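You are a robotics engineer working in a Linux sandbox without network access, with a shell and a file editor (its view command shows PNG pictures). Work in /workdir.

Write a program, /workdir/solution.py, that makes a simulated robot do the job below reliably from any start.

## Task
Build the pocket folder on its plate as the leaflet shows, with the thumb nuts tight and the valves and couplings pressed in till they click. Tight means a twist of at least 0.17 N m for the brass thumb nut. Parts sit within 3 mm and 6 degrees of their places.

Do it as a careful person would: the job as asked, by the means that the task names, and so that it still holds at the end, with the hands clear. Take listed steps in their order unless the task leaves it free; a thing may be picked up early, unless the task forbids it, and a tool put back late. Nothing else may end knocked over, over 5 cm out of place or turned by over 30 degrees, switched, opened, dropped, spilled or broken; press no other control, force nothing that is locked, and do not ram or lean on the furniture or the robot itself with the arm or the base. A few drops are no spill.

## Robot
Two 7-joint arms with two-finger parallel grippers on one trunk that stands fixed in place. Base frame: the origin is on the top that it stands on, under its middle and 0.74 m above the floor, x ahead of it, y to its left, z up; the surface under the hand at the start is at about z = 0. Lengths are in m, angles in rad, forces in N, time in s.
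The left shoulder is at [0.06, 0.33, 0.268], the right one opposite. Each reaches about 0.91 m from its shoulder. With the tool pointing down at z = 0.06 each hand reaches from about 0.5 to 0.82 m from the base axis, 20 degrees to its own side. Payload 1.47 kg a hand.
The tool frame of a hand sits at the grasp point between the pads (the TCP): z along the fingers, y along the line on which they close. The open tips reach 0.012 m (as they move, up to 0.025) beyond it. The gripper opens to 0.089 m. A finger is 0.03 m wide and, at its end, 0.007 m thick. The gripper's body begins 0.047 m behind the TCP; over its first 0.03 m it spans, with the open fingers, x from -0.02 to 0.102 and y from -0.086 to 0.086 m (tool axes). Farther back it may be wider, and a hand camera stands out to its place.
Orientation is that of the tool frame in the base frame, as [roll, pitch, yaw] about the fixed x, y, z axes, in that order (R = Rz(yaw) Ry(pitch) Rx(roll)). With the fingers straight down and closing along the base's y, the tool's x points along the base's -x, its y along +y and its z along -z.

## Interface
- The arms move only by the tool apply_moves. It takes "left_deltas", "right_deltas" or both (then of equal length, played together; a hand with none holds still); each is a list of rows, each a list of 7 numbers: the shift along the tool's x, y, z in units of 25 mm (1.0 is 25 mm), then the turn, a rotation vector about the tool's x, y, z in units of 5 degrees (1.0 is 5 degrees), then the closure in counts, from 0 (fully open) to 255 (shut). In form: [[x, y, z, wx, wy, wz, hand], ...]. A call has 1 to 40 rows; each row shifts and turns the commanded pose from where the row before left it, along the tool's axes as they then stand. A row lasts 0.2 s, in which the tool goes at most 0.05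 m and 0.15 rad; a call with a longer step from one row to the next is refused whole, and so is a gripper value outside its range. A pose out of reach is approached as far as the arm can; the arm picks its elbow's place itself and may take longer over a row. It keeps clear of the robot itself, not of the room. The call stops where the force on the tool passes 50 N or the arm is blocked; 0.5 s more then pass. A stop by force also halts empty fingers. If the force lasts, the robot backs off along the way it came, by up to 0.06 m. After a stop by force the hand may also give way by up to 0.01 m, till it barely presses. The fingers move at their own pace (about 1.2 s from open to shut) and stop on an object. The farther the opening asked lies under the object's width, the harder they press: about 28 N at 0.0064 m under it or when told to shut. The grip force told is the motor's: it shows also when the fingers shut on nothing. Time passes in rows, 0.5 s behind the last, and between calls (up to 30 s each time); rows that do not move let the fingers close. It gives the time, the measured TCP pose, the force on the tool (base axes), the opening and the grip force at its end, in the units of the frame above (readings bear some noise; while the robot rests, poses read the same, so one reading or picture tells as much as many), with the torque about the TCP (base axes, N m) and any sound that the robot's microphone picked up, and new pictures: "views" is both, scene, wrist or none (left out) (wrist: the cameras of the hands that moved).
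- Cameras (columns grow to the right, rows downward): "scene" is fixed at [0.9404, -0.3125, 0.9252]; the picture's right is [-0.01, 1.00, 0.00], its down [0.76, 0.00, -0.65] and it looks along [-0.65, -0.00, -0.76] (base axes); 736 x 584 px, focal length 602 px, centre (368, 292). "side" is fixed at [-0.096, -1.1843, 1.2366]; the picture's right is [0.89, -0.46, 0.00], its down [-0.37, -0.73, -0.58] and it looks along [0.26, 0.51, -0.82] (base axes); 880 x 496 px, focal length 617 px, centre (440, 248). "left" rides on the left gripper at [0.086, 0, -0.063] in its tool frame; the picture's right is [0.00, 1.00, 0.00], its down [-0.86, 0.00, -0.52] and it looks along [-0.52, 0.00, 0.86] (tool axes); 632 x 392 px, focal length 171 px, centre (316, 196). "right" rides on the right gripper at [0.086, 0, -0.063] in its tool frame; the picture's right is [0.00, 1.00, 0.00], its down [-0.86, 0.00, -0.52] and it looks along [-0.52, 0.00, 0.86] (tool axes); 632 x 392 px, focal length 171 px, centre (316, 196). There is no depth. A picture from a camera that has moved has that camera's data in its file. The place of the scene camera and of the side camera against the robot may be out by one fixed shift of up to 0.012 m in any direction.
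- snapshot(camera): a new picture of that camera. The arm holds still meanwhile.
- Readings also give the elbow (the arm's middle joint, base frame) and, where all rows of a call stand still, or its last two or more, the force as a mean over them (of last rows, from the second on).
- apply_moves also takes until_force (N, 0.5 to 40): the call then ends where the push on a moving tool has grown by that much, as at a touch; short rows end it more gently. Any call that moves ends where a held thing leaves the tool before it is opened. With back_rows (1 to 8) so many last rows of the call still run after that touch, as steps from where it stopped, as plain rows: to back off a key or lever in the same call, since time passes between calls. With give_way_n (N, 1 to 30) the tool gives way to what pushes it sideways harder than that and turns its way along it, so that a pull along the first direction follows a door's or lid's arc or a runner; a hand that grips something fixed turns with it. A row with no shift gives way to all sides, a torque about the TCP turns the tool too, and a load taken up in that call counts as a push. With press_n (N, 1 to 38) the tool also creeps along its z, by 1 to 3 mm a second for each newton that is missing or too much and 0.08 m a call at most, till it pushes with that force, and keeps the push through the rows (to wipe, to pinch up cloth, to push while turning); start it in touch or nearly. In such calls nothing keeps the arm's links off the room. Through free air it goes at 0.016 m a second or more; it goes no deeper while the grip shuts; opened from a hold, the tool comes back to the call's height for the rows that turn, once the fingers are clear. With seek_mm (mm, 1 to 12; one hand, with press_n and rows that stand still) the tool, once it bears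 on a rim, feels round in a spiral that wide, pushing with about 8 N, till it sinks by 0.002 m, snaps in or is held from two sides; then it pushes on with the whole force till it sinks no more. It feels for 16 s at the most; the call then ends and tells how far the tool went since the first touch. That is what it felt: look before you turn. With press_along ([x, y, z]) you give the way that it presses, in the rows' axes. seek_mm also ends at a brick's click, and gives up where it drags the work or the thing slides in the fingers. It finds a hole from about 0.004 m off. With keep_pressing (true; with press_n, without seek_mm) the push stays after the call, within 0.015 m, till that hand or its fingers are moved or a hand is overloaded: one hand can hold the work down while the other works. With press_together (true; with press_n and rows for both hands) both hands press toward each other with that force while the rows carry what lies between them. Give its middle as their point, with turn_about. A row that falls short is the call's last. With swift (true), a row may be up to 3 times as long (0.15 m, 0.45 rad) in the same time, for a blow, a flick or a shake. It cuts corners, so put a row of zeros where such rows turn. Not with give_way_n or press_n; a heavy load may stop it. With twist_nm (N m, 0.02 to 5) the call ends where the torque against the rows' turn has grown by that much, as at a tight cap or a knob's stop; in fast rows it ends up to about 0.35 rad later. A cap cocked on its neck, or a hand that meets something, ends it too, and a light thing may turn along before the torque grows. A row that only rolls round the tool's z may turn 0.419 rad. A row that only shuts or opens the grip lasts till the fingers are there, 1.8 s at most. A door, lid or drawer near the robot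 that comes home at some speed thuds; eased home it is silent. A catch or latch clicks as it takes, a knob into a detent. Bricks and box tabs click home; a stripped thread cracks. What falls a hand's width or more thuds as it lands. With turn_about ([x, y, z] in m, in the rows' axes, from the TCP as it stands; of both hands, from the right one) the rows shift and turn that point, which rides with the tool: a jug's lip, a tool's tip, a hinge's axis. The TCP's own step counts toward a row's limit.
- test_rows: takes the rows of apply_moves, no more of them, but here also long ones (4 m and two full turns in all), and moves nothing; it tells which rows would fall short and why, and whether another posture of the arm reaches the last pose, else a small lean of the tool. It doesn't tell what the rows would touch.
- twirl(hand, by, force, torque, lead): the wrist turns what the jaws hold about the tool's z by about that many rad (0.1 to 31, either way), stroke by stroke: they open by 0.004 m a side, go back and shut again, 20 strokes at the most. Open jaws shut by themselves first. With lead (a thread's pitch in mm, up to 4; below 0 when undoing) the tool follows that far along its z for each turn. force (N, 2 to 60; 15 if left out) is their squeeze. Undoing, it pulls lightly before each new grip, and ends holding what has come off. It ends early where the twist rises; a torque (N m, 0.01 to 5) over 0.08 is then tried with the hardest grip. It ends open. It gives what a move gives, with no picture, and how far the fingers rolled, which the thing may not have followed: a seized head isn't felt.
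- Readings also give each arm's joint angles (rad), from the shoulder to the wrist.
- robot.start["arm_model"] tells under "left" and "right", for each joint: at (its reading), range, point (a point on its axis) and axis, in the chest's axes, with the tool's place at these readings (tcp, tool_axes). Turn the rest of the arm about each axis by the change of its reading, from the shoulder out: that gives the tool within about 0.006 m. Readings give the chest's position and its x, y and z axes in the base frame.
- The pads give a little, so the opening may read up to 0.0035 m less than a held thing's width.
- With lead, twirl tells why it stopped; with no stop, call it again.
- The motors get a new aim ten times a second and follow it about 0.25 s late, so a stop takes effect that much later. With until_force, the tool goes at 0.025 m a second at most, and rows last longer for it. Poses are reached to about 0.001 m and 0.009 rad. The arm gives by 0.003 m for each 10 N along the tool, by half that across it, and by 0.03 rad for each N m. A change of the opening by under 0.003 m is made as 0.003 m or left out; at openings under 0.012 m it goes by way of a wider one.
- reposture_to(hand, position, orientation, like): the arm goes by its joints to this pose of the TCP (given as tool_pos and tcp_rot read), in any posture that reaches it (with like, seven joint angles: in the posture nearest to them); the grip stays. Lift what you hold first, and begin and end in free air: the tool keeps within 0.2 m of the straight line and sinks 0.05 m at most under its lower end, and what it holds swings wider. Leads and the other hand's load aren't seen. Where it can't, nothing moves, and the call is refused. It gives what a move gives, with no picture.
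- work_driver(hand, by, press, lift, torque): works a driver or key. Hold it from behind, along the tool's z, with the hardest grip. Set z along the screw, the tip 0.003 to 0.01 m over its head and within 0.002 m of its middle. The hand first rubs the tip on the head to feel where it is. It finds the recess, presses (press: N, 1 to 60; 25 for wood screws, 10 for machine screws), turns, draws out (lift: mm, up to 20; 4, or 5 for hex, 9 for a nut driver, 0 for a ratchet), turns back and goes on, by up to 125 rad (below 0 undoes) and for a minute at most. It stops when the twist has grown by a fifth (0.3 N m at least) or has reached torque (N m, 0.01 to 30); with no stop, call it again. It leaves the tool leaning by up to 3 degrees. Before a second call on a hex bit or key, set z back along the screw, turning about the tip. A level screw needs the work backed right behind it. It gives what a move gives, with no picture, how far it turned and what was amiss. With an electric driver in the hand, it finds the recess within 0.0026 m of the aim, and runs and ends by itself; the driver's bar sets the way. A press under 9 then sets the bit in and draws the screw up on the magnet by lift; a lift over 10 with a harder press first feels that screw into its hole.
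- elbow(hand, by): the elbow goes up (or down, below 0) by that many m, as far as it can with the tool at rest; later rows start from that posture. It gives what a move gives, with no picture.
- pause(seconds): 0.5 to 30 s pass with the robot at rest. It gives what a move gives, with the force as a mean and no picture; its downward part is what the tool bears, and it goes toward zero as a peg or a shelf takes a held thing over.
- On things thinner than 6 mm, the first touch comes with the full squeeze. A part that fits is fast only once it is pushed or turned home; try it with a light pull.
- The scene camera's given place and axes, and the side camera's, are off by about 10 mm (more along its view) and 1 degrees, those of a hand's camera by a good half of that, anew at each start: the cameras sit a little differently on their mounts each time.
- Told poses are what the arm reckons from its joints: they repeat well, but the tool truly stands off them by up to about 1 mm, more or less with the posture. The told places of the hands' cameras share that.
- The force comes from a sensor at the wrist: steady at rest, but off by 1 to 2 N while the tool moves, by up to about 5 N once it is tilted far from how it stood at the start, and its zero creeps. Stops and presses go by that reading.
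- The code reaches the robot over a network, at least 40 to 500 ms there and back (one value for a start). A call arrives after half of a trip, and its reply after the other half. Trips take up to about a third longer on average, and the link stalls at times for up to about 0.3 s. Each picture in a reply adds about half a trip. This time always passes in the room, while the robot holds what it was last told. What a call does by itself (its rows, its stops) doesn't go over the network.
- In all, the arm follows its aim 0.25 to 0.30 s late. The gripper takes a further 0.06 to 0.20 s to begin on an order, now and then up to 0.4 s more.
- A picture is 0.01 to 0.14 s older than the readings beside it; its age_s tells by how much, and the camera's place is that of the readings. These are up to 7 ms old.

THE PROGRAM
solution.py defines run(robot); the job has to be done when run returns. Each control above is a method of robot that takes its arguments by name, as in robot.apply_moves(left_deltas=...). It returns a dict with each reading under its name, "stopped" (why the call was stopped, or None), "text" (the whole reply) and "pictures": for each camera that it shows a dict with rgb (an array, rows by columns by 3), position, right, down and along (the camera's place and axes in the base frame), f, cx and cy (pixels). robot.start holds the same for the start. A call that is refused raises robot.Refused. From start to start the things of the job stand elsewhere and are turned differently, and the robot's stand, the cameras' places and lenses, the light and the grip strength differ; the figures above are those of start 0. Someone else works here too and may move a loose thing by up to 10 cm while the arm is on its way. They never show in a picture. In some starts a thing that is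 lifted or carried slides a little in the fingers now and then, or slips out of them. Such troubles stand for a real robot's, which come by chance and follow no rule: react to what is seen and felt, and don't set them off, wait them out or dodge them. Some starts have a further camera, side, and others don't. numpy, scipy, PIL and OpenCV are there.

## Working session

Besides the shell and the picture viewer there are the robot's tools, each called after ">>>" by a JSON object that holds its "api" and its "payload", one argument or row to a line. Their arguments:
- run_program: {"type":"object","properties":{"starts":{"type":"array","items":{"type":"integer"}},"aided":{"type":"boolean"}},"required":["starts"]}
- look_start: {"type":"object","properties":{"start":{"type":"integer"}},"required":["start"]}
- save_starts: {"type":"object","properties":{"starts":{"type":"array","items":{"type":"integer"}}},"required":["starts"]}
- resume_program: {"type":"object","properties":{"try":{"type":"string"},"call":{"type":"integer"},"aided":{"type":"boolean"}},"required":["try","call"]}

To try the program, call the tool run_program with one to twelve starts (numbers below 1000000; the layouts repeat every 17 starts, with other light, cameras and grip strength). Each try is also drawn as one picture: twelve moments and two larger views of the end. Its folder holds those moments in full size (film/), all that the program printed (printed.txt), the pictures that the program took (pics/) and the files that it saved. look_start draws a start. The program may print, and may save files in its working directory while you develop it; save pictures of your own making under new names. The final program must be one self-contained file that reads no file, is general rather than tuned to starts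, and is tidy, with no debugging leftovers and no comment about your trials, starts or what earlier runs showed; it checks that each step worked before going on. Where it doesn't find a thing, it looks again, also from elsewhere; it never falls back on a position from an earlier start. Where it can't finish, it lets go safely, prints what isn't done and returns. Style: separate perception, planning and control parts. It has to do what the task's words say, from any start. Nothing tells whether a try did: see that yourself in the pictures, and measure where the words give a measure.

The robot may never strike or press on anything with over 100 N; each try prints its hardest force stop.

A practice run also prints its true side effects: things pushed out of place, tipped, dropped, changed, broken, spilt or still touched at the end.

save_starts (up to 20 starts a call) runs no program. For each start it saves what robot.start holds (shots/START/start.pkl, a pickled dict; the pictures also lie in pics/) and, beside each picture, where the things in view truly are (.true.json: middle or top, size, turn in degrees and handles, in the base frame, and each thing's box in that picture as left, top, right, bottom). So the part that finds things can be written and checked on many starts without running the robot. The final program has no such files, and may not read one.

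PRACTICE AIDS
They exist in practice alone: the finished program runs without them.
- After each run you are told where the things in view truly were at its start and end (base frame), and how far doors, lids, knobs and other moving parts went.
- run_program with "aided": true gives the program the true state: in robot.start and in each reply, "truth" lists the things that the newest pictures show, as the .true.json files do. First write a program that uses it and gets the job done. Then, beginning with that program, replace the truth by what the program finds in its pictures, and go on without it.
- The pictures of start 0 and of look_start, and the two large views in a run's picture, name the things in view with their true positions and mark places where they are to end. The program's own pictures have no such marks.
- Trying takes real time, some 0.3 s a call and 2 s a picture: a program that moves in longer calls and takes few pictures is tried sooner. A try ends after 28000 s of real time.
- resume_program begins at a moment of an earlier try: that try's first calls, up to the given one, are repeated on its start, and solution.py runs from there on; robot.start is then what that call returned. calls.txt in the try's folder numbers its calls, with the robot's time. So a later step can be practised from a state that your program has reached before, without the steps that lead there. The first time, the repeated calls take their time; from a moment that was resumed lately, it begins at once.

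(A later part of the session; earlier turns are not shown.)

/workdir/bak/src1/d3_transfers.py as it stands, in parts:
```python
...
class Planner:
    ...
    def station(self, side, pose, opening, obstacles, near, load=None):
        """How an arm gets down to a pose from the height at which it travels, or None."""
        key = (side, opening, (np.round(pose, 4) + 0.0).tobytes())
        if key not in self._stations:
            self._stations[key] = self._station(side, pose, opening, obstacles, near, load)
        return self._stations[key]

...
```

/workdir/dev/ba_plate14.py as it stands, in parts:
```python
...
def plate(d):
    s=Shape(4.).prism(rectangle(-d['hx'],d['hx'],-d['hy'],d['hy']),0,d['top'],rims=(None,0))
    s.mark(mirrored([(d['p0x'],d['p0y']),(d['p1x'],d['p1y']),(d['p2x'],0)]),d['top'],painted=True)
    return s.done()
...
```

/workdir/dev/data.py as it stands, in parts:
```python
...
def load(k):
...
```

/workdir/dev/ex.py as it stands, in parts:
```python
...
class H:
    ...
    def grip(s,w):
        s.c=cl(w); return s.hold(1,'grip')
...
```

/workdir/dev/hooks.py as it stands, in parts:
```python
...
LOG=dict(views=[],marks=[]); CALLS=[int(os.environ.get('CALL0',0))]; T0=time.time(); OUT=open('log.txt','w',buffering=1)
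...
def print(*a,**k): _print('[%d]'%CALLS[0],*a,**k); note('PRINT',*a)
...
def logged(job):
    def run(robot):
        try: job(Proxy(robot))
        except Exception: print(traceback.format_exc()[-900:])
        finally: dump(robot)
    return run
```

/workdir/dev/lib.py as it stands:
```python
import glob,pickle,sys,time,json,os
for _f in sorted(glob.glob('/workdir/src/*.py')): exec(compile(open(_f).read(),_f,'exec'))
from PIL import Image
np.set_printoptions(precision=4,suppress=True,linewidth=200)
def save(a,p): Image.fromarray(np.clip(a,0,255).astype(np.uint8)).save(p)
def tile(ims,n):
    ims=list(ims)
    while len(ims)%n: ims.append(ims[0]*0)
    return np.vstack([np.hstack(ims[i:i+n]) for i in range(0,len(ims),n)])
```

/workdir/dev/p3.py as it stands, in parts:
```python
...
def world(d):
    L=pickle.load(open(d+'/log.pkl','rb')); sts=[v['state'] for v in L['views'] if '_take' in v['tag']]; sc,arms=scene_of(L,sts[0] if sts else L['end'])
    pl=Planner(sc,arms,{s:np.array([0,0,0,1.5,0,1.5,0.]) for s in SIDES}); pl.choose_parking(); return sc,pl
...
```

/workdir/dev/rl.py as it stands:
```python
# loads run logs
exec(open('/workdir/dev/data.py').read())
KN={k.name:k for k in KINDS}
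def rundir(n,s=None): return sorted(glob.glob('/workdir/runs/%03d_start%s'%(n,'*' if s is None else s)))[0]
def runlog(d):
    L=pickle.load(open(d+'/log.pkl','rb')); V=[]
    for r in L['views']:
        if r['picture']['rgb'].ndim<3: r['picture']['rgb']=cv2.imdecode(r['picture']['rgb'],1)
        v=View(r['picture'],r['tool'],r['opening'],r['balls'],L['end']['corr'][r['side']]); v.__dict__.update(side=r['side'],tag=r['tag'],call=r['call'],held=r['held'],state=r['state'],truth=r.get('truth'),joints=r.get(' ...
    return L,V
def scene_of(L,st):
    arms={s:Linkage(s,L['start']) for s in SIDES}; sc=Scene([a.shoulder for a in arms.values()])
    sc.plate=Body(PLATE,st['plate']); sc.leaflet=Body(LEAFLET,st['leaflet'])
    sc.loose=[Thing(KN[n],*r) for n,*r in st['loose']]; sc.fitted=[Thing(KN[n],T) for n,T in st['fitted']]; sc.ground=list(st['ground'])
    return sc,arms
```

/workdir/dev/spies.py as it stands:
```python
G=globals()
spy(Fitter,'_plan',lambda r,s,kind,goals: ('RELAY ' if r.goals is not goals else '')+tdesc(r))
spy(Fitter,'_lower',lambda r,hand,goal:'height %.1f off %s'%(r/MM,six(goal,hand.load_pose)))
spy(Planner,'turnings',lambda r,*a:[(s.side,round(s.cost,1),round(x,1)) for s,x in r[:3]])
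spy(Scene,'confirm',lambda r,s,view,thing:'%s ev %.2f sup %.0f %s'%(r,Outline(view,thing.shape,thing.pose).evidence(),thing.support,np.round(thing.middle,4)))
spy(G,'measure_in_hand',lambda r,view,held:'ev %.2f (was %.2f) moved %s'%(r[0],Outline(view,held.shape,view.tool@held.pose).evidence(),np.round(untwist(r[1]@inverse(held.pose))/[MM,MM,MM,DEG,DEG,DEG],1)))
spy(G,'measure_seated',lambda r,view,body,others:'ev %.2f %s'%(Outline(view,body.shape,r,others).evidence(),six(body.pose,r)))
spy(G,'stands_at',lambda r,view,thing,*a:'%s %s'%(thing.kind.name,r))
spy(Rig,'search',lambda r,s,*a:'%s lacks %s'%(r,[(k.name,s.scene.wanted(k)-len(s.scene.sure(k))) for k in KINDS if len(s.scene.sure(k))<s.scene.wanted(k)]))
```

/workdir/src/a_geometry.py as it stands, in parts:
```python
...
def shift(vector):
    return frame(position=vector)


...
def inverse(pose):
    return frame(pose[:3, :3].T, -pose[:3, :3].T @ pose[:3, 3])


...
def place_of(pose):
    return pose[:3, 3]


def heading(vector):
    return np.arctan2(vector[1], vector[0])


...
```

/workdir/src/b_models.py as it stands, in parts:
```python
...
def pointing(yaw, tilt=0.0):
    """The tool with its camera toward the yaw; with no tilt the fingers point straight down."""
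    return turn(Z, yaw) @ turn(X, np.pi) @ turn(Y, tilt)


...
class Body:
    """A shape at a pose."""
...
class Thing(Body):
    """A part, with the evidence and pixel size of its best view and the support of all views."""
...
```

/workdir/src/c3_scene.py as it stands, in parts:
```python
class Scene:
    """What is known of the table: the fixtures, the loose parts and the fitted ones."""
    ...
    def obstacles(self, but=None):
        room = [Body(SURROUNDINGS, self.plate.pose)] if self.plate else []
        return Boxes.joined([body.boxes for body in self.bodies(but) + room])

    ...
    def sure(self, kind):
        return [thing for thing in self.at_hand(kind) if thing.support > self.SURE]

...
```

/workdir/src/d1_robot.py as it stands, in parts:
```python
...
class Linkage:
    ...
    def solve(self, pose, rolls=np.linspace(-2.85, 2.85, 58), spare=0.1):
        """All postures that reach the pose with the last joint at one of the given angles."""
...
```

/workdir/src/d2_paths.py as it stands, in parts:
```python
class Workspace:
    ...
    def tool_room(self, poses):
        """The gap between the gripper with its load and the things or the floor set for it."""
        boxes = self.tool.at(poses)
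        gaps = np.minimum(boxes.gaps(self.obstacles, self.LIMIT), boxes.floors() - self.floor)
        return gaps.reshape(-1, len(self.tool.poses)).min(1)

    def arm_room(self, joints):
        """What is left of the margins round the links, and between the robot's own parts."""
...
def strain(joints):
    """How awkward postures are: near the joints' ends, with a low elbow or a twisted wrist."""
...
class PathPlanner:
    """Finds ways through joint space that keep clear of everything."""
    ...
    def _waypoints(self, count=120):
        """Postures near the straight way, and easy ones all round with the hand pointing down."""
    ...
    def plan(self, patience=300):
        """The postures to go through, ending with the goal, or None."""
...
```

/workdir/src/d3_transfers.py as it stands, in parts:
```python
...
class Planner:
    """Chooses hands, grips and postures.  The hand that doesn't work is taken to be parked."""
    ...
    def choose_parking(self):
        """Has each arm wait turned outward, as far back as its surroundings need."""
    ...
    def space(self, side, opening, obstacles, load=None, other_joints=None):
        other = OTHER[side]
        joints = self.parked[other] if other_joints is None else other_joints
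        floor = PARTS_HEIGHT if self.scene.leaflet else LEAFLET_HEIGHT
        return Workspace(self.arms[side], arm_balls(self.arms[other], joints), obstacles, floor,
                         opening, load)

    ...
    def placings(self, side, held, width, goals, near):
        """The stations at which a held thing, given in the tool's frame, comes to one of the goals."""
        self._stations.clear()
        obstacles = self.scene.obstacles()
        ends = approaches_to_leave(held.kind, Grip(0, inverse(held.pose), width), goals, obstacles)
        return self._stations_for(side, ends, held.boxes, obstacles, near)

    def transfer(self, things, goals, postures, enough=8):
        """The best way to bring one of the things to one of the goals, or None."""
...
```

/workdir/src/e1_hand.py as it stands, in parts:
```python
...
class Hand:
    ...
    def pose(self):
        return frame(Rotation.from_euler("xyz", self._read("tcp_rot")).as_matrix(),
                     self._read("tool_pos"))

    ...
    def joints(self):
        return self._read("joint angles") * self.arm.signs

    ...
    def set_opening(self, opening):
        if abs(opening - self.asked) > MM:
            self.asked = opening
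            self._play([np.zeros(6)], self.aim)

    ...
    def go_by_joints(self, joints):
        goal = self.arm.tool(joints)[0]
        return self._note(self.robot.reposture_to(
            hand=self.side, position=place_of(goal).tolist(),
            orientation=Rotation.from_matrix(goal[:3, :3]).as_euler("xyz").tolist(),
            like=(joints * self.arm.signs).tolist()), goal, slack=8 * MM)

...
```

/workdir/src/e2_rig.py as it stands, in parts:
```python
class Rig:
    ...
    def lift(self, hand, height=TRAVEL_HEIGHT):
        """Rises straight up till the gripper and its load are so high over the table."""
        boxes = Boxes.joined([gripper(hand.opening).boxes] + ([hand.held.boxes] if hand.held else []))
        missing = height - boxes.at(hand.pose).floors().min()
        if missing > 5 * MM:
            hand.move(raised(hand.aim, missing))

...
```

```bash
cd /workdir; sed -n '/search/,$p' runs/019_start37/log.txt | grep -v "look_at" | cut -c1-210 | head -130; cat runs/019_start36/log.txt | cut -c1-220 | head
```

```text
52 115s r repos travel<park<use [ 491.7 -422.1  255.3] F [0.0, 0.6, 0.5] T [-0.1, 0.0, 0.01] w 0.0888 q [-0.407, 0.0, 0.063, 1.957, 0.264, 1.346, 0.483]
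53 118s r repos travel<park<use [  60.6 -700.1  380.1] F [0.1, 0.3, 0.3] T [-0.05, 0.01, 0.0] w 0.0888 q [-1.777, -0.358, 0.162, 1.958, 0.058, 1.534, -0.056]
72 159s l repos travel<park<use [352.4 726.9 212.1] F [0.1, 0.3, 0.3] T [-0.03, 0.01, -0.01] w 0.0888 q [-1.45, 0.061, 0.506, 2.04, 0.017, 0.993, -0.504]
73 162s l repos travel<park<use [ 60.5 700.1 379. ] F [0.2, 0.2, -0.1] T [-0.03, 0.03, -0.01] w 0.0888 q [-1.346, -0.356, -0.176, 1.957, -0.061, 1.536, 0.058]
   # search True lacks [] cpu 17.7
   # _plan template left c0.9 tilt0 op12 at [0.563 0.543 0.012]
78 174s r repos travel<park<use [ 358.7 -230.9   93.4] F [-1.0, -0.2, 0.0] T [0.02, -0.13, -0.06] w 0.0888 q [-1.407, 0.33, 1.47, 2.461, 0.12, 1.054, -2.45]
79 176s r repos travel<park<use [ 301.4 -490.4  266. ] F [-0.4, 0.1, -0.4] T [-0.03, -0.02, 0.02] w 0.0888 q [-1.094, -0.431, 0.644, 2.272, -0.103, 1.552, -1.215]
80 179s r repos travel<park<use [  61.  -699.7  379.7] F [0.1, 0.3, 0.0] T [-0.04, 0.01, 0.01] w 0.0888 q [-1.737, -0.353, 0.134, 1.953, 0.044, 1.541, -0.045]
81 182s l apply set_opening<_take<fit [ 60.4 700.  380.2] F [0.2, 0.3, -0.1] T [-0.05, 0.01, -0.02] w 0.0335
82 186s l repos travel<arrive<_take [554.8 545.5 119.3] F [0.0, -0.1, 0.0] T [0.02, -0.01, -0.02] w 0.0335 q [-0.363, 0.356, -0.052, 1.904, 0.019, 0.887, -2.339]
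83 187s l apply reach<arrive<_take [554.6 545.8  78.9] F [0.4, 0.0, 0.1] T [-0.01, 0.06, -0.01] w 0.0335
84 snap left _take<fit<run view 19
   # confirm True ev 0.91 sup 389 [0.5639 0.5429 0.0123]
85 190s l apply reach<_take<fit [555.6 546.   79.1] F [0.1, -0.2, -0.2] T [0.02, 0.02, -0.01] w 0.0335
86 193s l apply reach<_take<fit [554.7 545.7  33.9] F [0.2, 0.2, 0.0] T [-0.03, 0.02, -0.01] w 0.0335
87 195s l apply set_opening<squeeze<grasp [554.9 545.7  34.1] F [0.5, 0.3, 0.3] T [-0.04, 0.07, -0.08] w 0.022
88 197s l apply reach<_take<fit [554.9 546.3  79.3] F [0.1, 0.0, -3.7] T [0.0, 0.01, -0.01] w 0.022
89 198s l apply lift<_take<fit [554.9 546.  119.4] F [0.3, 0.3, -3.7] T [-0.04, 0.06, -0.01] w 0.022
90 202s l repos travel<arrive<_bring [458.4 350.6 123.4] F [0.2, 0.0, -4.0] T [-0.02, 0.02, -0.02] w 0.022 q [0.017, -0.028, -0.04, 2.384, -0.086, 0.862, 0.302]
91 205s l repos travel<arrive<_bring [353.1 201.1 119. ] F [0.1, 0.1, -3.7] T [-0.01, 0.0, -0.01] w 0.022 q [0.346, -0.337, 0.068, 2.721, 0.04, 0.757, 1.95]
92 207s l apply reach<arrive<_bring [352.9 200.8  93. ] F [0.1, 0.0, -3.8] T [0.0, 0.02, -0.01] w 0.022
93 snap left _line_up<_install<fit view 20
   # measure_in_hand ev 0.87 (was 0.87) moved [-0.1  0.1 -0.2  0.1 -0.4  0.2]
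94 209s l apply reach<_line_up<_install [352.5 200.3  61.9] F [0.2, 0.0, -3.9] T [-0.01, 0.02, -0.01] w 0.022
95 211s l apply touch<_lower<_insert [352.7 200.5  48.1] F [0.0, 0.3, -2.8] T [-0.04, 0.0, -0.02] w 0.022 stopped in row 8 (left hand): the force on the tool changed by as much as was asked; the commanded pose 
   # _lower height 0.3 off [-0.  -0.2  0.3  0.   0.1  0. ]
96 212s l apply set_opening<let_go<_leave [352.8 200.5  48.2] F [0.0, 0.2, 0.0] T [-0.03, 0.0, -0.02] w 0.0296
97 214s l apply _leave<_install<fit [352.9 200.8  93.6] F [0.0, -0.3, 0.0] T [0.04, 0.01, -0.01] w 0.0296
98 snap left _verify<_install<fit view 21
99 216s l apply lift<_verify<_install [352.6 200.1 109.4] F [0.1, 0.1, -0.2] T [-0.02, 0.02, -0.02] w 0.0296
   # measure_seated ev 0.92 [ 0.3 -0.2 -0.1  0.  -0.   0.1]
   # measure_seated ev 0.67 [ 0.2  0.5 -0.1 -0.  -0.   0.1]
   # measure_seated ev 0.33 [ 0.1  1.  -0.   0.  -0.   0.3]
   # measure_seated ev 0.45 [-0.   0.1 -0.   0.   0.  -0.5]
   # stands_at template True
   # _plan long bar left c1.2 tilt0 op12 at [0.384 0.513 0.014]
100 217s l apply set_opening<_take<fit [352.7 200.2 109.3] F [0.2, 0.0, 0.0] T [-0.01, 0.03, -0.02] w 0.0335
101 221s l repos travel<arrive<_take [385.9 516.1 115. ] F [0.2, 0.0, 0.1] T [-0.01, 0.02, -0.01] w 0.0335 q [-0.372, -0.138, -0.148, 2.55, -0.028, 0.723, -0.843]
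102 223s l apply reach<arrive<_take [385.2 516.   74.9] F [-0.1, 0.2, -0.2] T [-0.03, -0.02, -0.01] w 0.0335
103 snap left _take<fit<run view 22
   # confirm True ev 0.82 sup 359 [0.3838 0.5124 0.0137]
104 226s l apply reach<_take<fit [385.3 514.9  74.8] F [0.2, 0.1, -0.1] T [-0.02, 0.02, -0.02] w 0.0335
105 228s l apply reach<_take<fit [384.5 515.3  30.5] F [0.1, 0.2, 0.2] T [-0.03, 0.01, -0.01] w 0.0335
106 231s l apply set_opening<squeeze<grasp [384.4 515.3  30.3] F [0.1, 0.1, 0.6] T [-0.07, -0.01, -0.01] w 0.022
107 232s l apply reach<_take<fit [384.6 515.   75. ] F [0.1, 0.0, -1.2] T [0.0, 0.01, -0.01] w 0.022
108 234s l apply lift<_take<fit [384.7 515.1 115.4] F [0.1, 0.4, -1.5] T [-0.06, 0.01, -0.01] w 0.022
109 236s l repos travel<arrive<_bring [356.6 283.9 115.2] F [0.0, 0.4, -0.8] T [-0.06, 0.0, -0.02] w 0.022 q [0.033, -0.414, 0.127, 2.796, 0.079, 0.75, 0.147]
110 238s l apply reach<arrive<_bring [356.3 284.1  88.9] F [0.2, 0.1, -1.1] T [-0.01, 0.03, -0.01] w 0.022
111 snap left _line_up<_install<fit view 23
   # measure_in_hand ev 0.78 (was 0.78) moved [-0.   0.  -0.3 -0.   0.   0.1]
112 240s l apply reach<_line_up<_install [356.5 284.1  57.6] F [0.0, -0.1, -1.0] T [0.02, 0.0, -0.01] w 0.022
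113 242s l apply touch<_lower<_insert [357.2 284.   44.2] F [-0.2, 0.3, 0.3] T [-0.05, -0.06, -0.02] w 0.022 stopped in row 8 (left hand): the force on the tool changed by as much as was asked; the commanded po
   # _lower height 0.5 off [ 0.3 -0.2  0.5 -0.1 -0.1 -0.2]
114 244s l apply set_opening<let_go<_leave [357.2 284.   44.2] F [0.1, 0.3, 0.3] T [-0.05, 0.01, -0.02] w 0.0284
115 245s l apply _leave<_install<fit [356.8 284.   89.1] F [0.2, 0.3, 0.1] T [-0.06, 0.01, -0.03] w 0.0284
116 snap left _verify<_install<fit view 24
117 247s l apply lift<_verify<_install [356.9 283.8 109.8] F [-0.1, 0.2, 0.1] T [-0.04, -0.01, -0.01] w 0.0284
   # measure_seated ev 0.66 [ 0.  -0.5  0.  -0.   0.  -0.1]
   # measure_seated ev 0.54 [ 0.1 -0.7 -0.  -0.   0.  -0.2]
   # measure_seated ev 0.52 [ 1.2 -1.2  0.  -0.   0.  -0. ]
   # measure_seated ev 0.34 [ 0.   0.4  0.   0.  -0.  -0.4]
   # stands_at long bar True
   # _plan long bar left c2.0 tilt0 op12 at [0.028 0.591 0.013]
118 248s l apply set_opening<_take<fit [356.9 283.9 109.7] F [0.1, 0.3, -0.1] T [-0.05, 0.02, -0.01] w 0.0335
119 251s l repos travel<arrive<_take [ 30.6 591.  114.8] F [0.5, -0.2, -0.1] T [0.02, 0.08, -0.01] w 0.0335 q [-1.585, -0.572, -0.115, 2.904, -0.08, 0.808, -0.037]
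120 253s l apply reach<arrive<_take [ 31.2 591.1  75.2] F [0.2, 0.2, 0.0] T [-0.03, 0.03, -0.01] w 0.0335
121 snap left _take<fit<run view 25
   # confirm True ev 0.81 sup 193 [0.0282 0.5913 0.0135]
122 255s l apply reach<_take<fit [ 31.2 591.1  75.3] F [0.0, 0.0, 0.0] T [0.0, 0.0, -0.01] w 0.0335
123 258s l apply reach<_take<fit [ 30.9 591.   30. ] F [-0.1, 0.2, 0.0] T [-0.03, -0.02, -0.01] w 0.0335
124 260s l apply set_opening<squeeze<grasp [ 30.9 591.   30. ] F [-0.1, -0.1, 0.5] T [0.06, 0.03, -0.01] w 0.022
125 262s l apply reach<_take<fit [ 31.  591.2  75.5] F [-0.1, 0.2, -1.1] T [-0.04, -0.01, -0.02] w 0.022
126 264s l apply lift<_take<fit [ 31.3 590.9 114.9] F [0.2, 0.1, -1.1] T [-0.02, 0.02, -0.02] w 0.022
127 265s l repos travel<arrive<_bring [322.1 506.  129.8] F [0.1, 0.2, -1.1] T [-0.04, 0.01, -0.01] w 0.022 q [-0.949, -0.422, 0.417, 2.733, 0.124, 0.791, 0.136]
128 268s l repos travel<arrive<_bring [357.5 116.7 115.5] F [0.0, 0.3, -1.4] T [-0.05, -0.01, -0.01] w 0.022 q [-0.353, -0.293, 0.984, 2.567, 0.356, 0.768, 0.293]
129 269s l apply reach<arrive<_bring [357.3 116.4  90. ] F [0.0, 0.1, -1.1] T [-0.02, -0.01, -0.02] w 0.022
130 snap left _line_up<_install<fit view 26
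   # measure_in_hand ev 0.75 (was 0.75) moved [ 0.2 -0.1 -0.2 -0.  -0.2 -0. ]
131 272s l apply reach<_line_up<_install [357.  116.   58.1] F [0.0, 0.2, -1.1] T [-0.04, 0.0, -0.01] w 0.022
132 275s l apply touch<_lower<_insert [356.9 115.8  43.7] F [-0.3, 0.6, 0.4] T [-0.01, 0.1, -0.03] w 0.022 stopped in row 8 (left hand): the force on the tool changed by as much as was asked; the commanded pose
   # _lower height -0.1 off [-0.3  0.3 -0.1  0.   0.1  0. ]
133 276s l apply set_opening<let_go<_leave [356.9 115.8  43.7] F [-0.1, 0.2, -0.3] T [-0.04, -0.03, -0.02] w 0.0284
134 278s l apply _leave<_install<fit [357.  115.5  89.7] F [-0.1, -0.1, -0.2] T [0.01, -0.03, -0.02] w 0.0284
135 snap left _verify<_install<fit view 27
136 280s l apply lift<_verify<_install [357.  116.4 108.9] F [0.1, 0.2, 0.0] T [-0.04, 0.01, -0.02] w 0.0284
   # measure_seated ev 0.65 [ 0.   0.7  0.   0.  -0.   0. ]
   # measure_seated ev 0.56 [-0.2  0.3 -0.   0.  -0.  -0.2]
   # measure_seated ev 0.56 [-1.  -0.3  0.  -0.   0.  -0.5]
   # measure_seated ev 0.40 [-0.1 -0.5  0.  -0.   0.  -0.1]
   # stands_at long bar True
   # _plan short bar left c2.4 tilt-0 op12 at [0.225 0.596 0.013]
137 281s l apply set_opening<_take<fit [357.  116.4 108.8] F [0.0, 0.2, 0.0] T [-0.04, -0.01, -0.01] w 0.0335
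138 283s l repos travel<arrive<_take [227.4 595.8 114.8] F [0.3, 0.0, 0.0] T [-0.01, 0.03, -0.01] w 0.0335 q [-1.155, -0.351, 0.154, 2.744, 0.08, 0.749, 0.206]
139 285s l apply reach<arrive<_take [227.9 595.1  75.2] F [-0.2, 0.1, 0.0] T [-0.03, -0.03, -0.01] w 0.0335
140 snap left _take<fit<run view 28
   # confirm True ev 0.71 sup 162 [0.2244 0.5961 0.0135]
141 287s l apply reach<_take<fit [227.7 595.   75.1] F [0.0, 0.3, 0.0] T [-0.06, 0.0, -0.01] w 0.0335
142 290s l apply reach<_take<fit [227.7 594.8  30.3] F [0.0, 0.1, 0.2] T [-0.03, -0.01, -0.01] w 0.0335
143 292s l apply set_opening<squeeze<grasp [227.8 594.8  30.4] F [-0.1, 0.0, 0.4] T [-0.03, 0.03, -0.02] w 0.022
144 294s l apply reach<_take<fit [227.4 594.9  75.1] F [-0.1, 0.1, -0.9] T [-0.03, -0.02, -0.02] w 0.022
145 296s l apply lift<_take<fit [227.1 595.4 116.1] F [-0.1, -0.1, -0.9] T [0.0, -0.02, -0.01] w 0.022
146 298s l repos travel<arrive<_bring [492.8 498.3 306.3] F [-0.1, 0.1, -0.9] T [-0.04, 0.0, -0.02] w 0.022 q [-1.257, -0.686, 0.7, 2.7, -1.038, -0.234, 0.244]
147 REFUSED reposture_to travel<arrive<_bring it found no way there; nothing moved
148 REFUSED reposture_to travel<arrive<_bring it found no way there; nothing moved
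PRINT short bar: the left arm found no way
149 302s l repos travel<arrive<_bring [405.9 516.  115.6] F [0.1, -0.1, -1.0] T [0.0, 0.02, -0.01] w 0.022 q [-0.59, -0.08, 0.098, 2.485, 0.01, 0.735, 0.548]
150 303s l apply reach<arrive<_bring [406.4 516.2  75.1] F [-0.1, 0.0, -0.9] T [0.0, -0.02, -0.01] w 0.022
151 snap left _line_up<_lay_down<_put_away view 29
   # measure_in_hand ev 0.79 (was 0.77) moved [ 0.1 -0.4 -0.   0.2 -0.3 -0. ]
152 305s l apply reach<_line_up<_lay_down [406.6 516.2  35.6] F [0.0, 0.2, -0.9] T [-0.03, -0.02, 0.0] w 0.022
153 307s l apply touch<_lower<_lay_down [406.4 516.1  30.4] F [0.2, 0.4, 0.4] T [-0.06, 0.01, -0.01] w 0.022 stopped in row 4 (left hand): the force on the tool changed by as much as was asked; the commanded po
   # _lower height -0.0 off [-0.1  0.  -0.  -0.2 -0.1  0. ]
154 308s l apply set_opening<let_go<_leave [406.3 516.   30.3] F [0.1, 0.2, 0.4] T [-0.03, 0.01, -0.01] w 0.0296
155 310s l apply _leave<_lay_down<_put_away [406.6 516.2  75.3] F [0.0, 0.0, 0.1] T [-0.02, 0.0, -0.01] w 0.0296
156 snap left _lay_down<_put_away<recover view 30
   # confirm True ev 0.74 sup 84 [0.4039 0.5182 0.0134]
157 312s l apply lift<_lay_down<_put_away [406.7 516.2 110. ] F [-0.1, 0.1, 0.0] T [-0.03, -0.02, -0.01] w 0.0296
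   # _plan short bar left c2.1 tilt0 op12 at [0.404 0.518 0.013]
161 320s l apply set_opening<_take<fit [262.1 575.5 102.1] F [-0.1, 0.4, -0.1] T [-0.05, -0.01, 0.0] w 0.0344
162 323s l repos travel<arrive<_take [407.  516.2 115.1] F [0.1, 0.2, 0.4] T [-0.03, 0.01, -0.02] w 0.0344 q [-0.384, -0.075, -0.11, 2.482, -0.005, 0.735, 0.553]
163 325s l apply reach<arrive<_take [406.6 516.8  74.7] F [0.0, 0.0, -0.1] T [-0.01, 0.0, -0.01] w 0.0344
164 snap left _take<fit<run view 32
   # confirm True ev 0.71 sup 143 [0.4039 0.5181 0.0134]
165 327s l apply reach<_take<fit [406.6 516.8  74.8] F [0.0, 0.0, 0.1] T [-0.01, 0.0, -0.01] w 0.0344
166 330s l apply reach<_take<fit [406.7 516.3  29.6] F [0.1, 0.4, 0.1] T [-0.07, 0.01, -0.01] w 0.0344
167 332s l apply set_opening<squeeze<grasp [406.8 516.3  29.7] F [0.1, 0.3, 0.4] T [-0.08, 0.01, -0.01] w 0.022
168 334s l apply reach<_take<fit [406.7 516.5  74.6] F [0.2, 0.0, -0.7] T [-0.01, 0.02, -0.02] w 0.022
169 336s l apply lift<_take<fit [406.8 516.6 115.4] F [0.2, 0.3, -0.8] T [-0.06, 0.02, -0.02] w 0.022
170 REFUSED reposture_to travel<arrive<_bring it found no way there; nothing moved
1 2s l apply lift<find_fixtures<run [380.  432.8 371.8] F [-0.3, -0.1, -0.2] T [0.01, -0.04, 0.0] w 0.0889
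2 4s r apply lift<find_fixtures<run [386.   63.8 371.9] F [0.0, -0.1, -0.1] T [0.03, 0.01, 0.0] w 0.0889
3 7s l repos travel<look<_locate_plate [337.  387.  364.6] F [-0.1, -0.1, 0.1] T [0.02, -0.02, 0.01] w 0.0889 q [-0.709, -0.738, 0.164, 2.288, 0.394, 1.578, 1.138]
4 11s l repos travel<look<_locate_plate [297.  291.  347.4] F [0.3, -0.4, 0.1] T [0.07, 0.04, -0.01] w 0.0889 q [-0.67, -1.07, -0.047, 2.691, 0.819, 1.667, -1.716]
5 12s l apply look<_locate_plate<find_fixtures [297.1 291.1 347.4] F [0.2, -0.5, 0.1] T [0.07, 0.04, 0.0] w 0.0889
6 snap left look<_locate_plate<find_fixtures view 0
PRINT no view: the right arm found no way
PRINT no view: the right arm found no way
PRINT no view: the right arm found no way
PRINT no view: the right arm found no way
```

```bash
cd /workdir; cat > dev/t9.py <<'E'
exec(open('/workdir/dev/p3.py').read())
L,V=runlog(rundir(19,37)); v=V[28]; sc,arms=scene_of(L,v.state); pl=Planner(sc,arms,v.joints.copy()); pl.choose_parking()
goals=[sc.plate.pose@BAR_SEATS[1]]
p=pl.transfer(sc.sure(SHORT_BAR),goals,v.joints); sc.loose.remove(p.thing)
held=Thing(SHORT_BAR,inverse(p.grip.tool))
st=pl.placings('left',held,0.022,goals,p.station.joints)
sp=pl.space('left',0.022,sc.obstacles(),held.boxes)
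for s in st:
    print(s.cost,s.joints,s.low,place_of(s.approach.pose),heading(s.approach.pose[:3,0])/DEG,sp.arm_room(np.array([s.joints,s.low])))
    print(PathPlanner(sp,p.station.joints,s.joints).plan())
L,V=runlog(rundir(19,36)); print(L['end']['plate']); v=V[0]; sc=Scene([a.shoulder for a in arms.values()]); sc.plate=Body(PLATE,L['end']['plate']); pl=Planner(sc,arms,v.joints.copy()); pl.choose_parking(); print(pl.parked,v.joints)
sp=pl.space('right',0.088,sc.obstacles(),None,v.joints['left']); pp=PathPlanner(sp,v.joints['right'],pl.parked['right']); print(pp.arm_margin,pp.tool_margin,len(pp._waypoints()),pp.plan(3000))
E
OMP_NUM_THREADS=1 python dev/t9.py; grep -B1 -A1 REFUSED runs/019_start37/log.txt | cut -c1-200 | head -30
```

```text
1.877875008413302 [ 1.329  -1.0143 -1.2186  2.6666  2.133  -1.2285 -0.25  ] [ 1.4297 -0.9234 -1.4809  2.7418  1.9328 -1.0151 -0.15  ] [0.2707 0.2397 0.044 ] -116.64528454493158 [0.0434 0.0454]
[array([ 1.2542, -0.6851, -0.7001,  2.7064,  1.0208, -0.2401, -0.225 ]), array([ 1.329 , -1.0143, -1.2186,  2.6666,  2.133 , -1.2285, -0.25  ])]
[[ 0.7128  0.7014  0.      0.3691]
 [-0.7014  0.7128  0.      0.1956]
 [ 0.      0.      1.      0.    ]
 [ 0.      0.      0.      1.    ]]
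{'left': array([ 1.3862, -0.3538,  0.1451,  1.9537,  0.0501,  1.5383, -0.05  ]), 'right': array([-2.1917, -0.3538,  0.1451,  1.9537,  0.0501,  1.5383, -0.05  ])} {'left': array([ 0.67 , -1.07 ,  0.047,  2.69 , -0.819,  1.667,  1.716]), 'right': array([ 0.806,  0.131,  0.082,  1.471, -0.01 ,  1.538, -2.255])}
0.01 0.015 70 [array([ 0.2602, -0.4984,  0.0736,  1.7037,  0.0584,  2.123 , -2.0228]), array([-0.2855, -1.1279,  0.0653,  1.9363,  0.1268,  2.708 , -1.7905]), array([-1.8958, -0.5254,  0.    ,  1.6739, -0.139 ,  2.2389, -0.386 ]), array([-2.1917, -0.3538,  0.1451,  1.9537,  0.0501,  1.5383, -0.05  ])]
146 298s l repos travel<arrive<_bring [492.8 498.3 306.3] F [-0.1, 0.1, -0.9] T [-0.04, 0.0, -0.02] w 0.022 q [-1.257, -0.686, 0.7, 2.7, -1.038, -0.234, 0.244]
147 REFUSED reposture_to travel<arrive<_bring it found no way there; nothing moved
148 REFUSED reposture_to travel<arrive<_bring it found no way there; nothing moved
PRINT short bar: the left arm found no way
--
169 336s l apply lift<_take<fit [406.8 516.6 115.4] F [0.2, 0.3, -0.8] T [-0.06, 0.02, -0.02] w 0.022
170 REFUSED reposture_to travel<arrive<_bring it found no way there; nothing moved
171 338s l repos travel<arrive<_bring [555.7 365.3 321.5] F [0.3, 0.2, -0.6] T [-0.04, 0.06, -0.02] w 0.022 q [-0.857, -0.478, 0.59, 2.576, -1.042, -0.19, 0.393]
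172 REFUSED reposture_to travel<arrive<_bring it found no way there; nothing moved
PRINT short bar: the left arm found no way
--
194 378s l repos travel<arrive<_bring [552.7 364.6 348.7] F [-0.1, 0.2, -0.7] T [-0.04, 0.02, -0.02] w 0.022 q [-0.855, -0.536, 0.565, 2.581, -1.026, -0.23, 0.361]
195 REFUSED reposture_to travel<arrive<_bring it found no way there; nothing moved
196 REFUSED reposture_to travel<arrive<_bring it found no way there; nothing moved
PRINT short bar: the left arm found no way
--
218 418s l repos travel<arrive<_bring [553.5 364.  345.4] F [0.3, 0.3, -1.0] T [-0.04, 0.01, -0.03] w 0.022 q [-0.878, -0.536, 0.588, 2.583, -1.019, -0.241, 0.353]
219 REFUSED reposture_to travel<arrive<_bring it found no way there; nothing moved
220 REFUSED reposture_to travel<arrive<_bring it found no way there; nothing moved
PRINT short bar: the left arm found no way
--
242 458s l repos travel<arrive<_bring [554.2 366.4 343.4] F [0.2, 0.4, -1.0] T [-0.05, 0.01, -0.06] w 0.022 q [-0.922, -0.545, 0.62, 2.571, -1.072, -0.243, 0.407]
243 REFUSED reposture_to travel<arrive<_bring it found no way there; nothing moved
244 REFUSED reposture_to travel<arrive<_bring it found no way there; nothing moved
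PRINT short bar: the left arm found no way
--
266 498s l repos travel<arrive<_bring [553.6 365.4 345.2] F [-0.1, 0.2, -0.9] T [-0.03, 0.01, -0.03] w 0.022 q [-0.915, -0.548, 0.616, 2.581, -1.033, -0.25, 0.37]
267 REFUSED reposture_to travel<arrive<_bring it found no way there; nothing moved
268 REFUSED reposture_to travel<arrive<_bring it found no way there; nothing moved
PRINT short bar: the left arm found no way
```

```bash
cd /workdir; cat > solution.py <<'E'
exec(open('/workdir/dev/hooks.py').read())
exec(open('/workdir/dev/rl.py').read().split("exec(open('/workdir/dev/data.py').read())")[1])
def job(robot):
    rig=Rig(robot); k=int(os.getcwd().split('start')[-1]); L=pickle.load(open(rundir(18,k)+'/log.pkl','rb')); sc,_=scene_of(L,L['end'])
    rig.scene=rig.planner.scene=sc; pl=rig.planner
    for h in rig.hands.values(): rig.lift(h,0.36)
    pl.choose_parking(); side='left' if k==37 else 'right'; hand=rig.use(side); hand.set_opening(0.03)
    rnd=np.random.default_rng(k); R=[]; LOG['R']=R
    sp=pl.space(side,0.03,sc.obstacles())
    while time.time()-T0<480:
        a=rnd.uniform(-1.7,1.7); r=rnd.uniform(0.11,0.33)
        pose=shift(hand.arm.shoulder*(1,1,0)+(r*np.cos(a),r*np.sin(a),rnd.uniform(0.11,0.15)))@pointing(rnd.uniform(-np.pi,np.pi),rnd.choice([0,0,0,15,30,-30,-15,45,58])*DEG)
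        if sp.tool_room(pose)[0]<0.015: continue
        J=hand.arm.solve(pose)
        if not len(J): continue
        J=J[(sp.arm_room(J)>0)&(strain(J)<3.5)]
        if not len(J): continue
        q=J[np.argmin(strain(J)+rnd.uniform(0,1.5,len(J)))]
        path=PathPlanner(sp,hand.joints,q).plan(60)
        for i,j in enumerate(path or []):
            a0=hand.joints
            try: o=hand.go_by_joints(j); res=o['stopped'] or 'ok'
            except robot.Refused as e: res='refused '+str(e)
            R.append(dict(side=side,a=a0,b=j,got=hand.joints,res=res,last=i==len(path)-1))
            if res!='ok' or np.abs(hand.joints-j).max()>0.3: break
        else:
            if path:
                d=-hand.pose[2,:3]*0.8; o=robot.test_rows(**{side+'_deltas':[[*d,0,0,0,170]]*4}); R[-1]['down']=o['text']
    print(len(R),sum(r['res']!='ok' for r in R))
run=logged(job)
E
```

```text
(no output)
```

>>> {"api": "run_program", "payload": {
  "starts": [37,34]
}}

```text
start 37: the program ran to its end; ended at 657 s after 343 calls; force stops 0; side effects: none; picture: runs/020_start37/film.png
truly, at the start (base frame, m): pocket template middle [0.564, 0.542, 0.013], turned 70.0 degrees; long folding bar middle [0.029, 0.591, 0.014], turned -89.0 degrees; air cylinder middle [0.207, -0.118, 0.015], turned -65.0 degrees; short folding bar middle [0.225, 0.597, 0.014], turned -107.0 degrees; air cylinder middle [0.253, -0.289, 0.015], turned -13.0 degrees; short folding bar middle [0.003, 0.432, 0.014], turned -132.0 degrees; air cylinder middle [0.403, -0.308, 0.015], turned 141.0 degrees; long folding bar middle [0.384, 0.512, 0.014], turned -20.0 degrees; air cylinder middle [0.568, -0.088, 0.015], turned 95.0 degrees; air manifold middle [0.328, 0.692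, 0.011], turned -161.0 degrees; brass thumb nut middle [0.196, -0.236, 0.007], turned 167.0 degrees; throttle valve middle [0.354, -0.213, 0.007], turned -57.0 degrees; brass thumb nut middle [0.183, -0.041, 0.007], turned -113.0 degrees; throttle valve middle [0.439, -0.015, 0.007], turned -6.0 degrees; brass thumb nut middle [0.086, 0.028, 0.007], turned 16.0 degrees; throttle valve middle [0.297, -0.204, 0.007], turned 145.0 degrees
truly, at the end (base frame, m): pocket template middle [0.564, 0.542, 0.013], turned 70.0 degrees; long folding bar middle [0.029, 0.591, 0.014], turned -89.0 degrees; air cylinder middle [0.207, -0.118, 0.015], turned -65.0 degrees; short folding bar middle [0.225, 0.597, 0.014], turned -107.0 degrees; air cylinder middle [0.253, -0.289, 0.015], turned -13.0 degrees; short folding bar middle [0.003, 0.432, 0.014], turned -132.0 degrees; air cylinder middle [0.403, -0.308, 0.015], turned 141.0 degrees; long folding bar middle [0.384, 0.512, 0.014], turned -20.0 degrees; air cylinder middle [0.568, -0.088, 0.015], turned 95.0 degrees; air manifold middle [0.328, 0.692, 0.011], turned -161.0 degrees; brass thumb nut middle [0.196, -0.236, 0.007], turned 167.0 degrees; throttle valve middle [0.354, -0.213, 0.007], turned -57.0 degrees; brass thumb nut middle [0.183, -0.041, 0.007], turned -113.0 degrees; throttle valve middle [0.439, -0.015, 0.007], turned -6.0 degrees; brass thumb nut middle [0.086, 0.028, 0.007], turned 16.0 degrees; throttle valve middle [0.297, -0.204, 0.007], turned 145.0 degrees
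[343] 222 8
[343] fitted 0, clock 656 cpu 13 real 482 views 0

start 34: the program ran to its end; ended at 649 s after 353 calls; force stops 0; side effects: none; picture: runs/020_start34/film.png
truly, at the start (base frame, m): pocket template middle [0.391, 0.017, 0.013], turned 21.0 degrees; long folding bar middle [0.064, -0.148, 0.014], turned -103.0 degrees; air cylinder middle [0.233, -0.559, 0.015], turned -174.0 degrees; short folding bar middle [0.255, 0.103, 0.014], turned -95.0 degrees; air cylinder middle [0.117, -0.537, 0.015], turned -94.0 degrees; short folding bar middle [0.119, 0.012, 0.014], turned 76.0 degrees; air cylinder middle [0.337, -0.756, 0.015], turned -90.0 degrees; long folding bar middle [0.225, -0.017, 0.014], turned 122.0 degrees; air cylinder middle [0.123, -0.838, 0.015], turned 15.0 degrees; air manifold middle [0.428, 0.191, 0.011], turned 0.0 degrees; brass thumb nut middle [0.113, -0.406, 0.007], turned 101.0 degrees; throttle valve middle [0.524, -0.49, 0.007], turned 128.0 degrees; brass thumb nut middle [0.418, -0.721, 0.007], turned 70.0 degrees; throttle valve middle [0.132, -0.627, 0.007], turned -134.0 degrees; brass thumb nut middle [0.31, -0.632, 0.007], turned 118.0 degrees; throttle valve middle [0.152, -0.763, 0.007], turned -122.0 degrees
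truly, at the end (base frame, m): pocket template middle [0.391, 0.017, 0.013], turned 21.0 degrees; long folding bar middle [0.064, -0.148, 0.014], turned -103.0 degrees; air cylinder middle [0.233, -0.559, 0.015], turned -174.0 degrees; short folding bar middle [0.255, 0.103, 0.014], turned -95.0 degrees; air cylinder middle [0.117, -0.537, 0.015], turned -94.0 degrees; short folding bar middle [0.119, 0.012, 0.014], turned 76.0 degrees; air cylinder middle [0.337, -0.756, 0.015], turned -90.0 degrees; long folding bar middle [0.225, -0.017, 0.014], turned 122.0 degrees; air cylinder middle [0.123, -0.838, 0.015], turned 15.0 degrees; air manifold middle [0.428, 0.191, 0.011], turned 0.0 degrees; brass thumb nut middle [0.113, -0.406, 0.007], turned 101.0 degrees; throttle valve middle [0.524, -0.49, 0.007], turned 128.0 degrees; brass thumb nut middle [0.418, -0.721, 0.007], turned 70.0 degrees; throttle valve middle [0.132, -0.627, 0.007], turned -134.0 degrees; brass thumb nut middle [0.31, -0.632, 0.007], turned 118.0 degrees; throttle valve middle [0.152, -0.763, 0.007], turned -122.0 degrees
[353] 217 5
[353] fitted 0, clock 649 cpu 6 real 483 views 0
```

```bash
cd /workdir; cat > dev/t10.py <<'E'
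exec(open('/workdir/dev/p3.py').read())
from collections import Counter
for k in (37,34):
    L=pickle.load(open(rundir(20,k)+'/log.pkl','rb')); R=L['R']; sc,pl=world(rundir(18,k)); side=R[0]['side']; sp=pl.space(side,0.03,sc.obstacles())
    print(k,len(R),'flipped',sum(r['b'][5]<0 for r in R),'min q6',min(r['b'][5] for r in R),'deviations',np.percentile([np.abs(r['got']-r['b']).max() for r in R if r['res']=='ok'],[50,90,99,100]))
    for r in R:
        line=np.linspace(r['a'],r['b'],40); room=sp.arm_room(line)
        if r['res']!='ok' or np.abs(r['got']-r['b']).max()>0.3: print(r['res'][:30],r['last'],r['a'],r['b'],'got' if r['res']=='ok' else '',r['got'] if r['res']=='ok' else '','room end %.3f min %.3f'%(room[-1],room.min()))
    ok=[r for r in R if r['res']=='ok']
    print('ok rooms',np.sort([sp.arm_room(r['got'][None])[0] for r in ok])[:12])
    print('ok q6',np.sort([r['got'][5] for r in ok])[:30])
    print(Counter(r.get('down','')[:90] for r in R).most_common(12))
E
OMP_NUM_THREADS=1 python dev/t10.py
```

```text
37 222 flipped 70 min q6 -1.2959541600973796 deviations [0.0217 0.0638 0.1719 0.2499]
refused it found no way there; True [ 0.223 -0.651  0.131  2.796  1.365  0.208  0.759] [ 0.5916 -0.6459 -0.6866  2.743   2.6649 -0.982  -0.95  ]   room end 0.011 min 0.011
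refused it found no way there; True [ 1.791 -0.25  -0.169  2.784  2.672 -1.052  1.744] [ 1.7896 -0.6461 -0.5506  2.7993  2.7446 -0.9522  1.85  ]   room end 0.007 min 0.006
refused it found no way there; True [ 0.237  0.232 -0.693  2.824 -2.129 -1.07  -0.166] [ 0.4654  0.3989 -0.9072  2.8641 -2.3968 -1.229  -0.25  ]   room end 0.006 min 0.006
refused it found no way there; True [ 0.407 -0.621  0.354  2.847  1.677  0.281  1.045] [ 1.4736 -0.4102  0.1455  2.859   2.8856 -0.8065  2.15  ]   room end 0.010 min 0.010
refused it found no way there; True [-0.199 -0.775 -0.087  2.887  1.136 -0.068 -0.559] [ 0.6178 -0.9152 -0.716   2.9058  2.3558 -0.8764 -2.55  ]   room end 0.011 min 0.011
refused it found no way there; True [ 0.574 -0.461  0.044  2.773 -1.408  0.15  -0.644] [ 0.6184 -0.5952  0.2924  2.8211 -2.9348 -0.9062 -1.65  ]   room end 0.001 min 0.001
refused it found no way there; True [ 0.81  -0.637 -0.997  2.704  1.782 -0.361 -1.206] [ 0.2715 -0.6504 -0.9381  2.7543  2.4839 -0.9251 -0.85  ]   room end 0.019 min 0.019
refused it found no way there; True [-1.299 -0.778 -0.031  2.985 -0.028  0.935 -0.234] [-0.0574 -0.9215 -1.0829  2.9969  0.0029  0.7746 -1.65  ]   room end 0.010 min 0.010
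ok rooms [0.0003 0.0007 0.0017 0.0018 0.0021 0.0039 0.0057 0.0059 0.0062 0.0067 0.007  0.0077]
ok q6 [-1.272 -1.112 -1.08  -1.073 -1.07  -1.066 -1.052 -1.026 -1.025 -1.021 -1.019 -1.012 -1.012 -1.009 -0.998 -0.97  -0.967 -0.965 -0.958 -0.916 -0.888 -0.885 -0.881 -0.876 -0.876 -0.871 -0.86  -0.86
 -0.853 -0.852]
[('every row is in reach', 112), ('', 106), ("left hand would fall short: row 3, 4 (row 3: the arm would meet the robot's body; short by", 3), ("left hand would fall short: row 4 (row 4: the arm would meet the robot's body; short by 0.", 1)]
34 217 flipped 63 min q6 -1.3051184840301402 deviations [0.0235 0.0632 0.1024 0.1289]
refused it found no way there; True [ 0.159 -0.759  0.22   2.812 -1.45  -0.201  1.611] [-0.7941 -0.8785  0.9762  2.6939 -2.3772 -1.1715  2.35  ]   room end 0.013 min 0.013
refused it found no way there; True [-0.007 -1.002 -0.077  2.944  1.648  0.408 -0.265] [-0.8861 -1.2182  0.5719  3.0278  0.731   1.8075  0.35  ]   room end 0.004 min 0.004
refused it found no way there; True [-1.62  -0.993  0.161  3.04   0.016  1.316  2.644] [-2.2755 -0.8106  1.3804  2.5483  0.4883  1.6952  2.55  ]   room end 0.028 min 0.002
refused it found no way there; True [-1.197 -0.478 -0.801  2.775  0.628  0.834 -2.04 ] [-1.9378 -0.8365  0.4028  3.0335 -2.3146 -0.4987  2.35  ]   room end 0.003 min 0.003
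refused it found no way there; True [-0.045 -0.34   0.258  2.592 -1.433  0.176  1.669] [-0.5293 -0.9061  0.9956  2.7584 -2.3309 -1.1461  1.45  ]   room end 0.004 min 0.004
ok rooms [0.001  0.0013 0.0017 0.0017 0.0019 0.0022 0.0025 0.0059 0.0067 0.0073 0.0085 0.0085]
ok q6 [-1.311 -1.133 -1.133 -1.122 -1.1   -1.1   -1.093 -1.072 -1.068 -1.014 -1.014 -1.012 -1.005 -0.998 -0.99  -0.972 -0.97  -0.937 -0.929 -0.925 -0.925 -0.922 -0.922 -0.908 -0.904 -0.904 -0.883 -0.864
 -0.838 -0.836]
[('every row is in reach', 127), ('', 86), ("right hand would fall short: row 4 (row 4: the arm would meet the robot's body; short by 0", 2), ("right hand would fall short: row 2, 3, 4 (row 2: the arm would meet the robot's body; shor", 2)]
```

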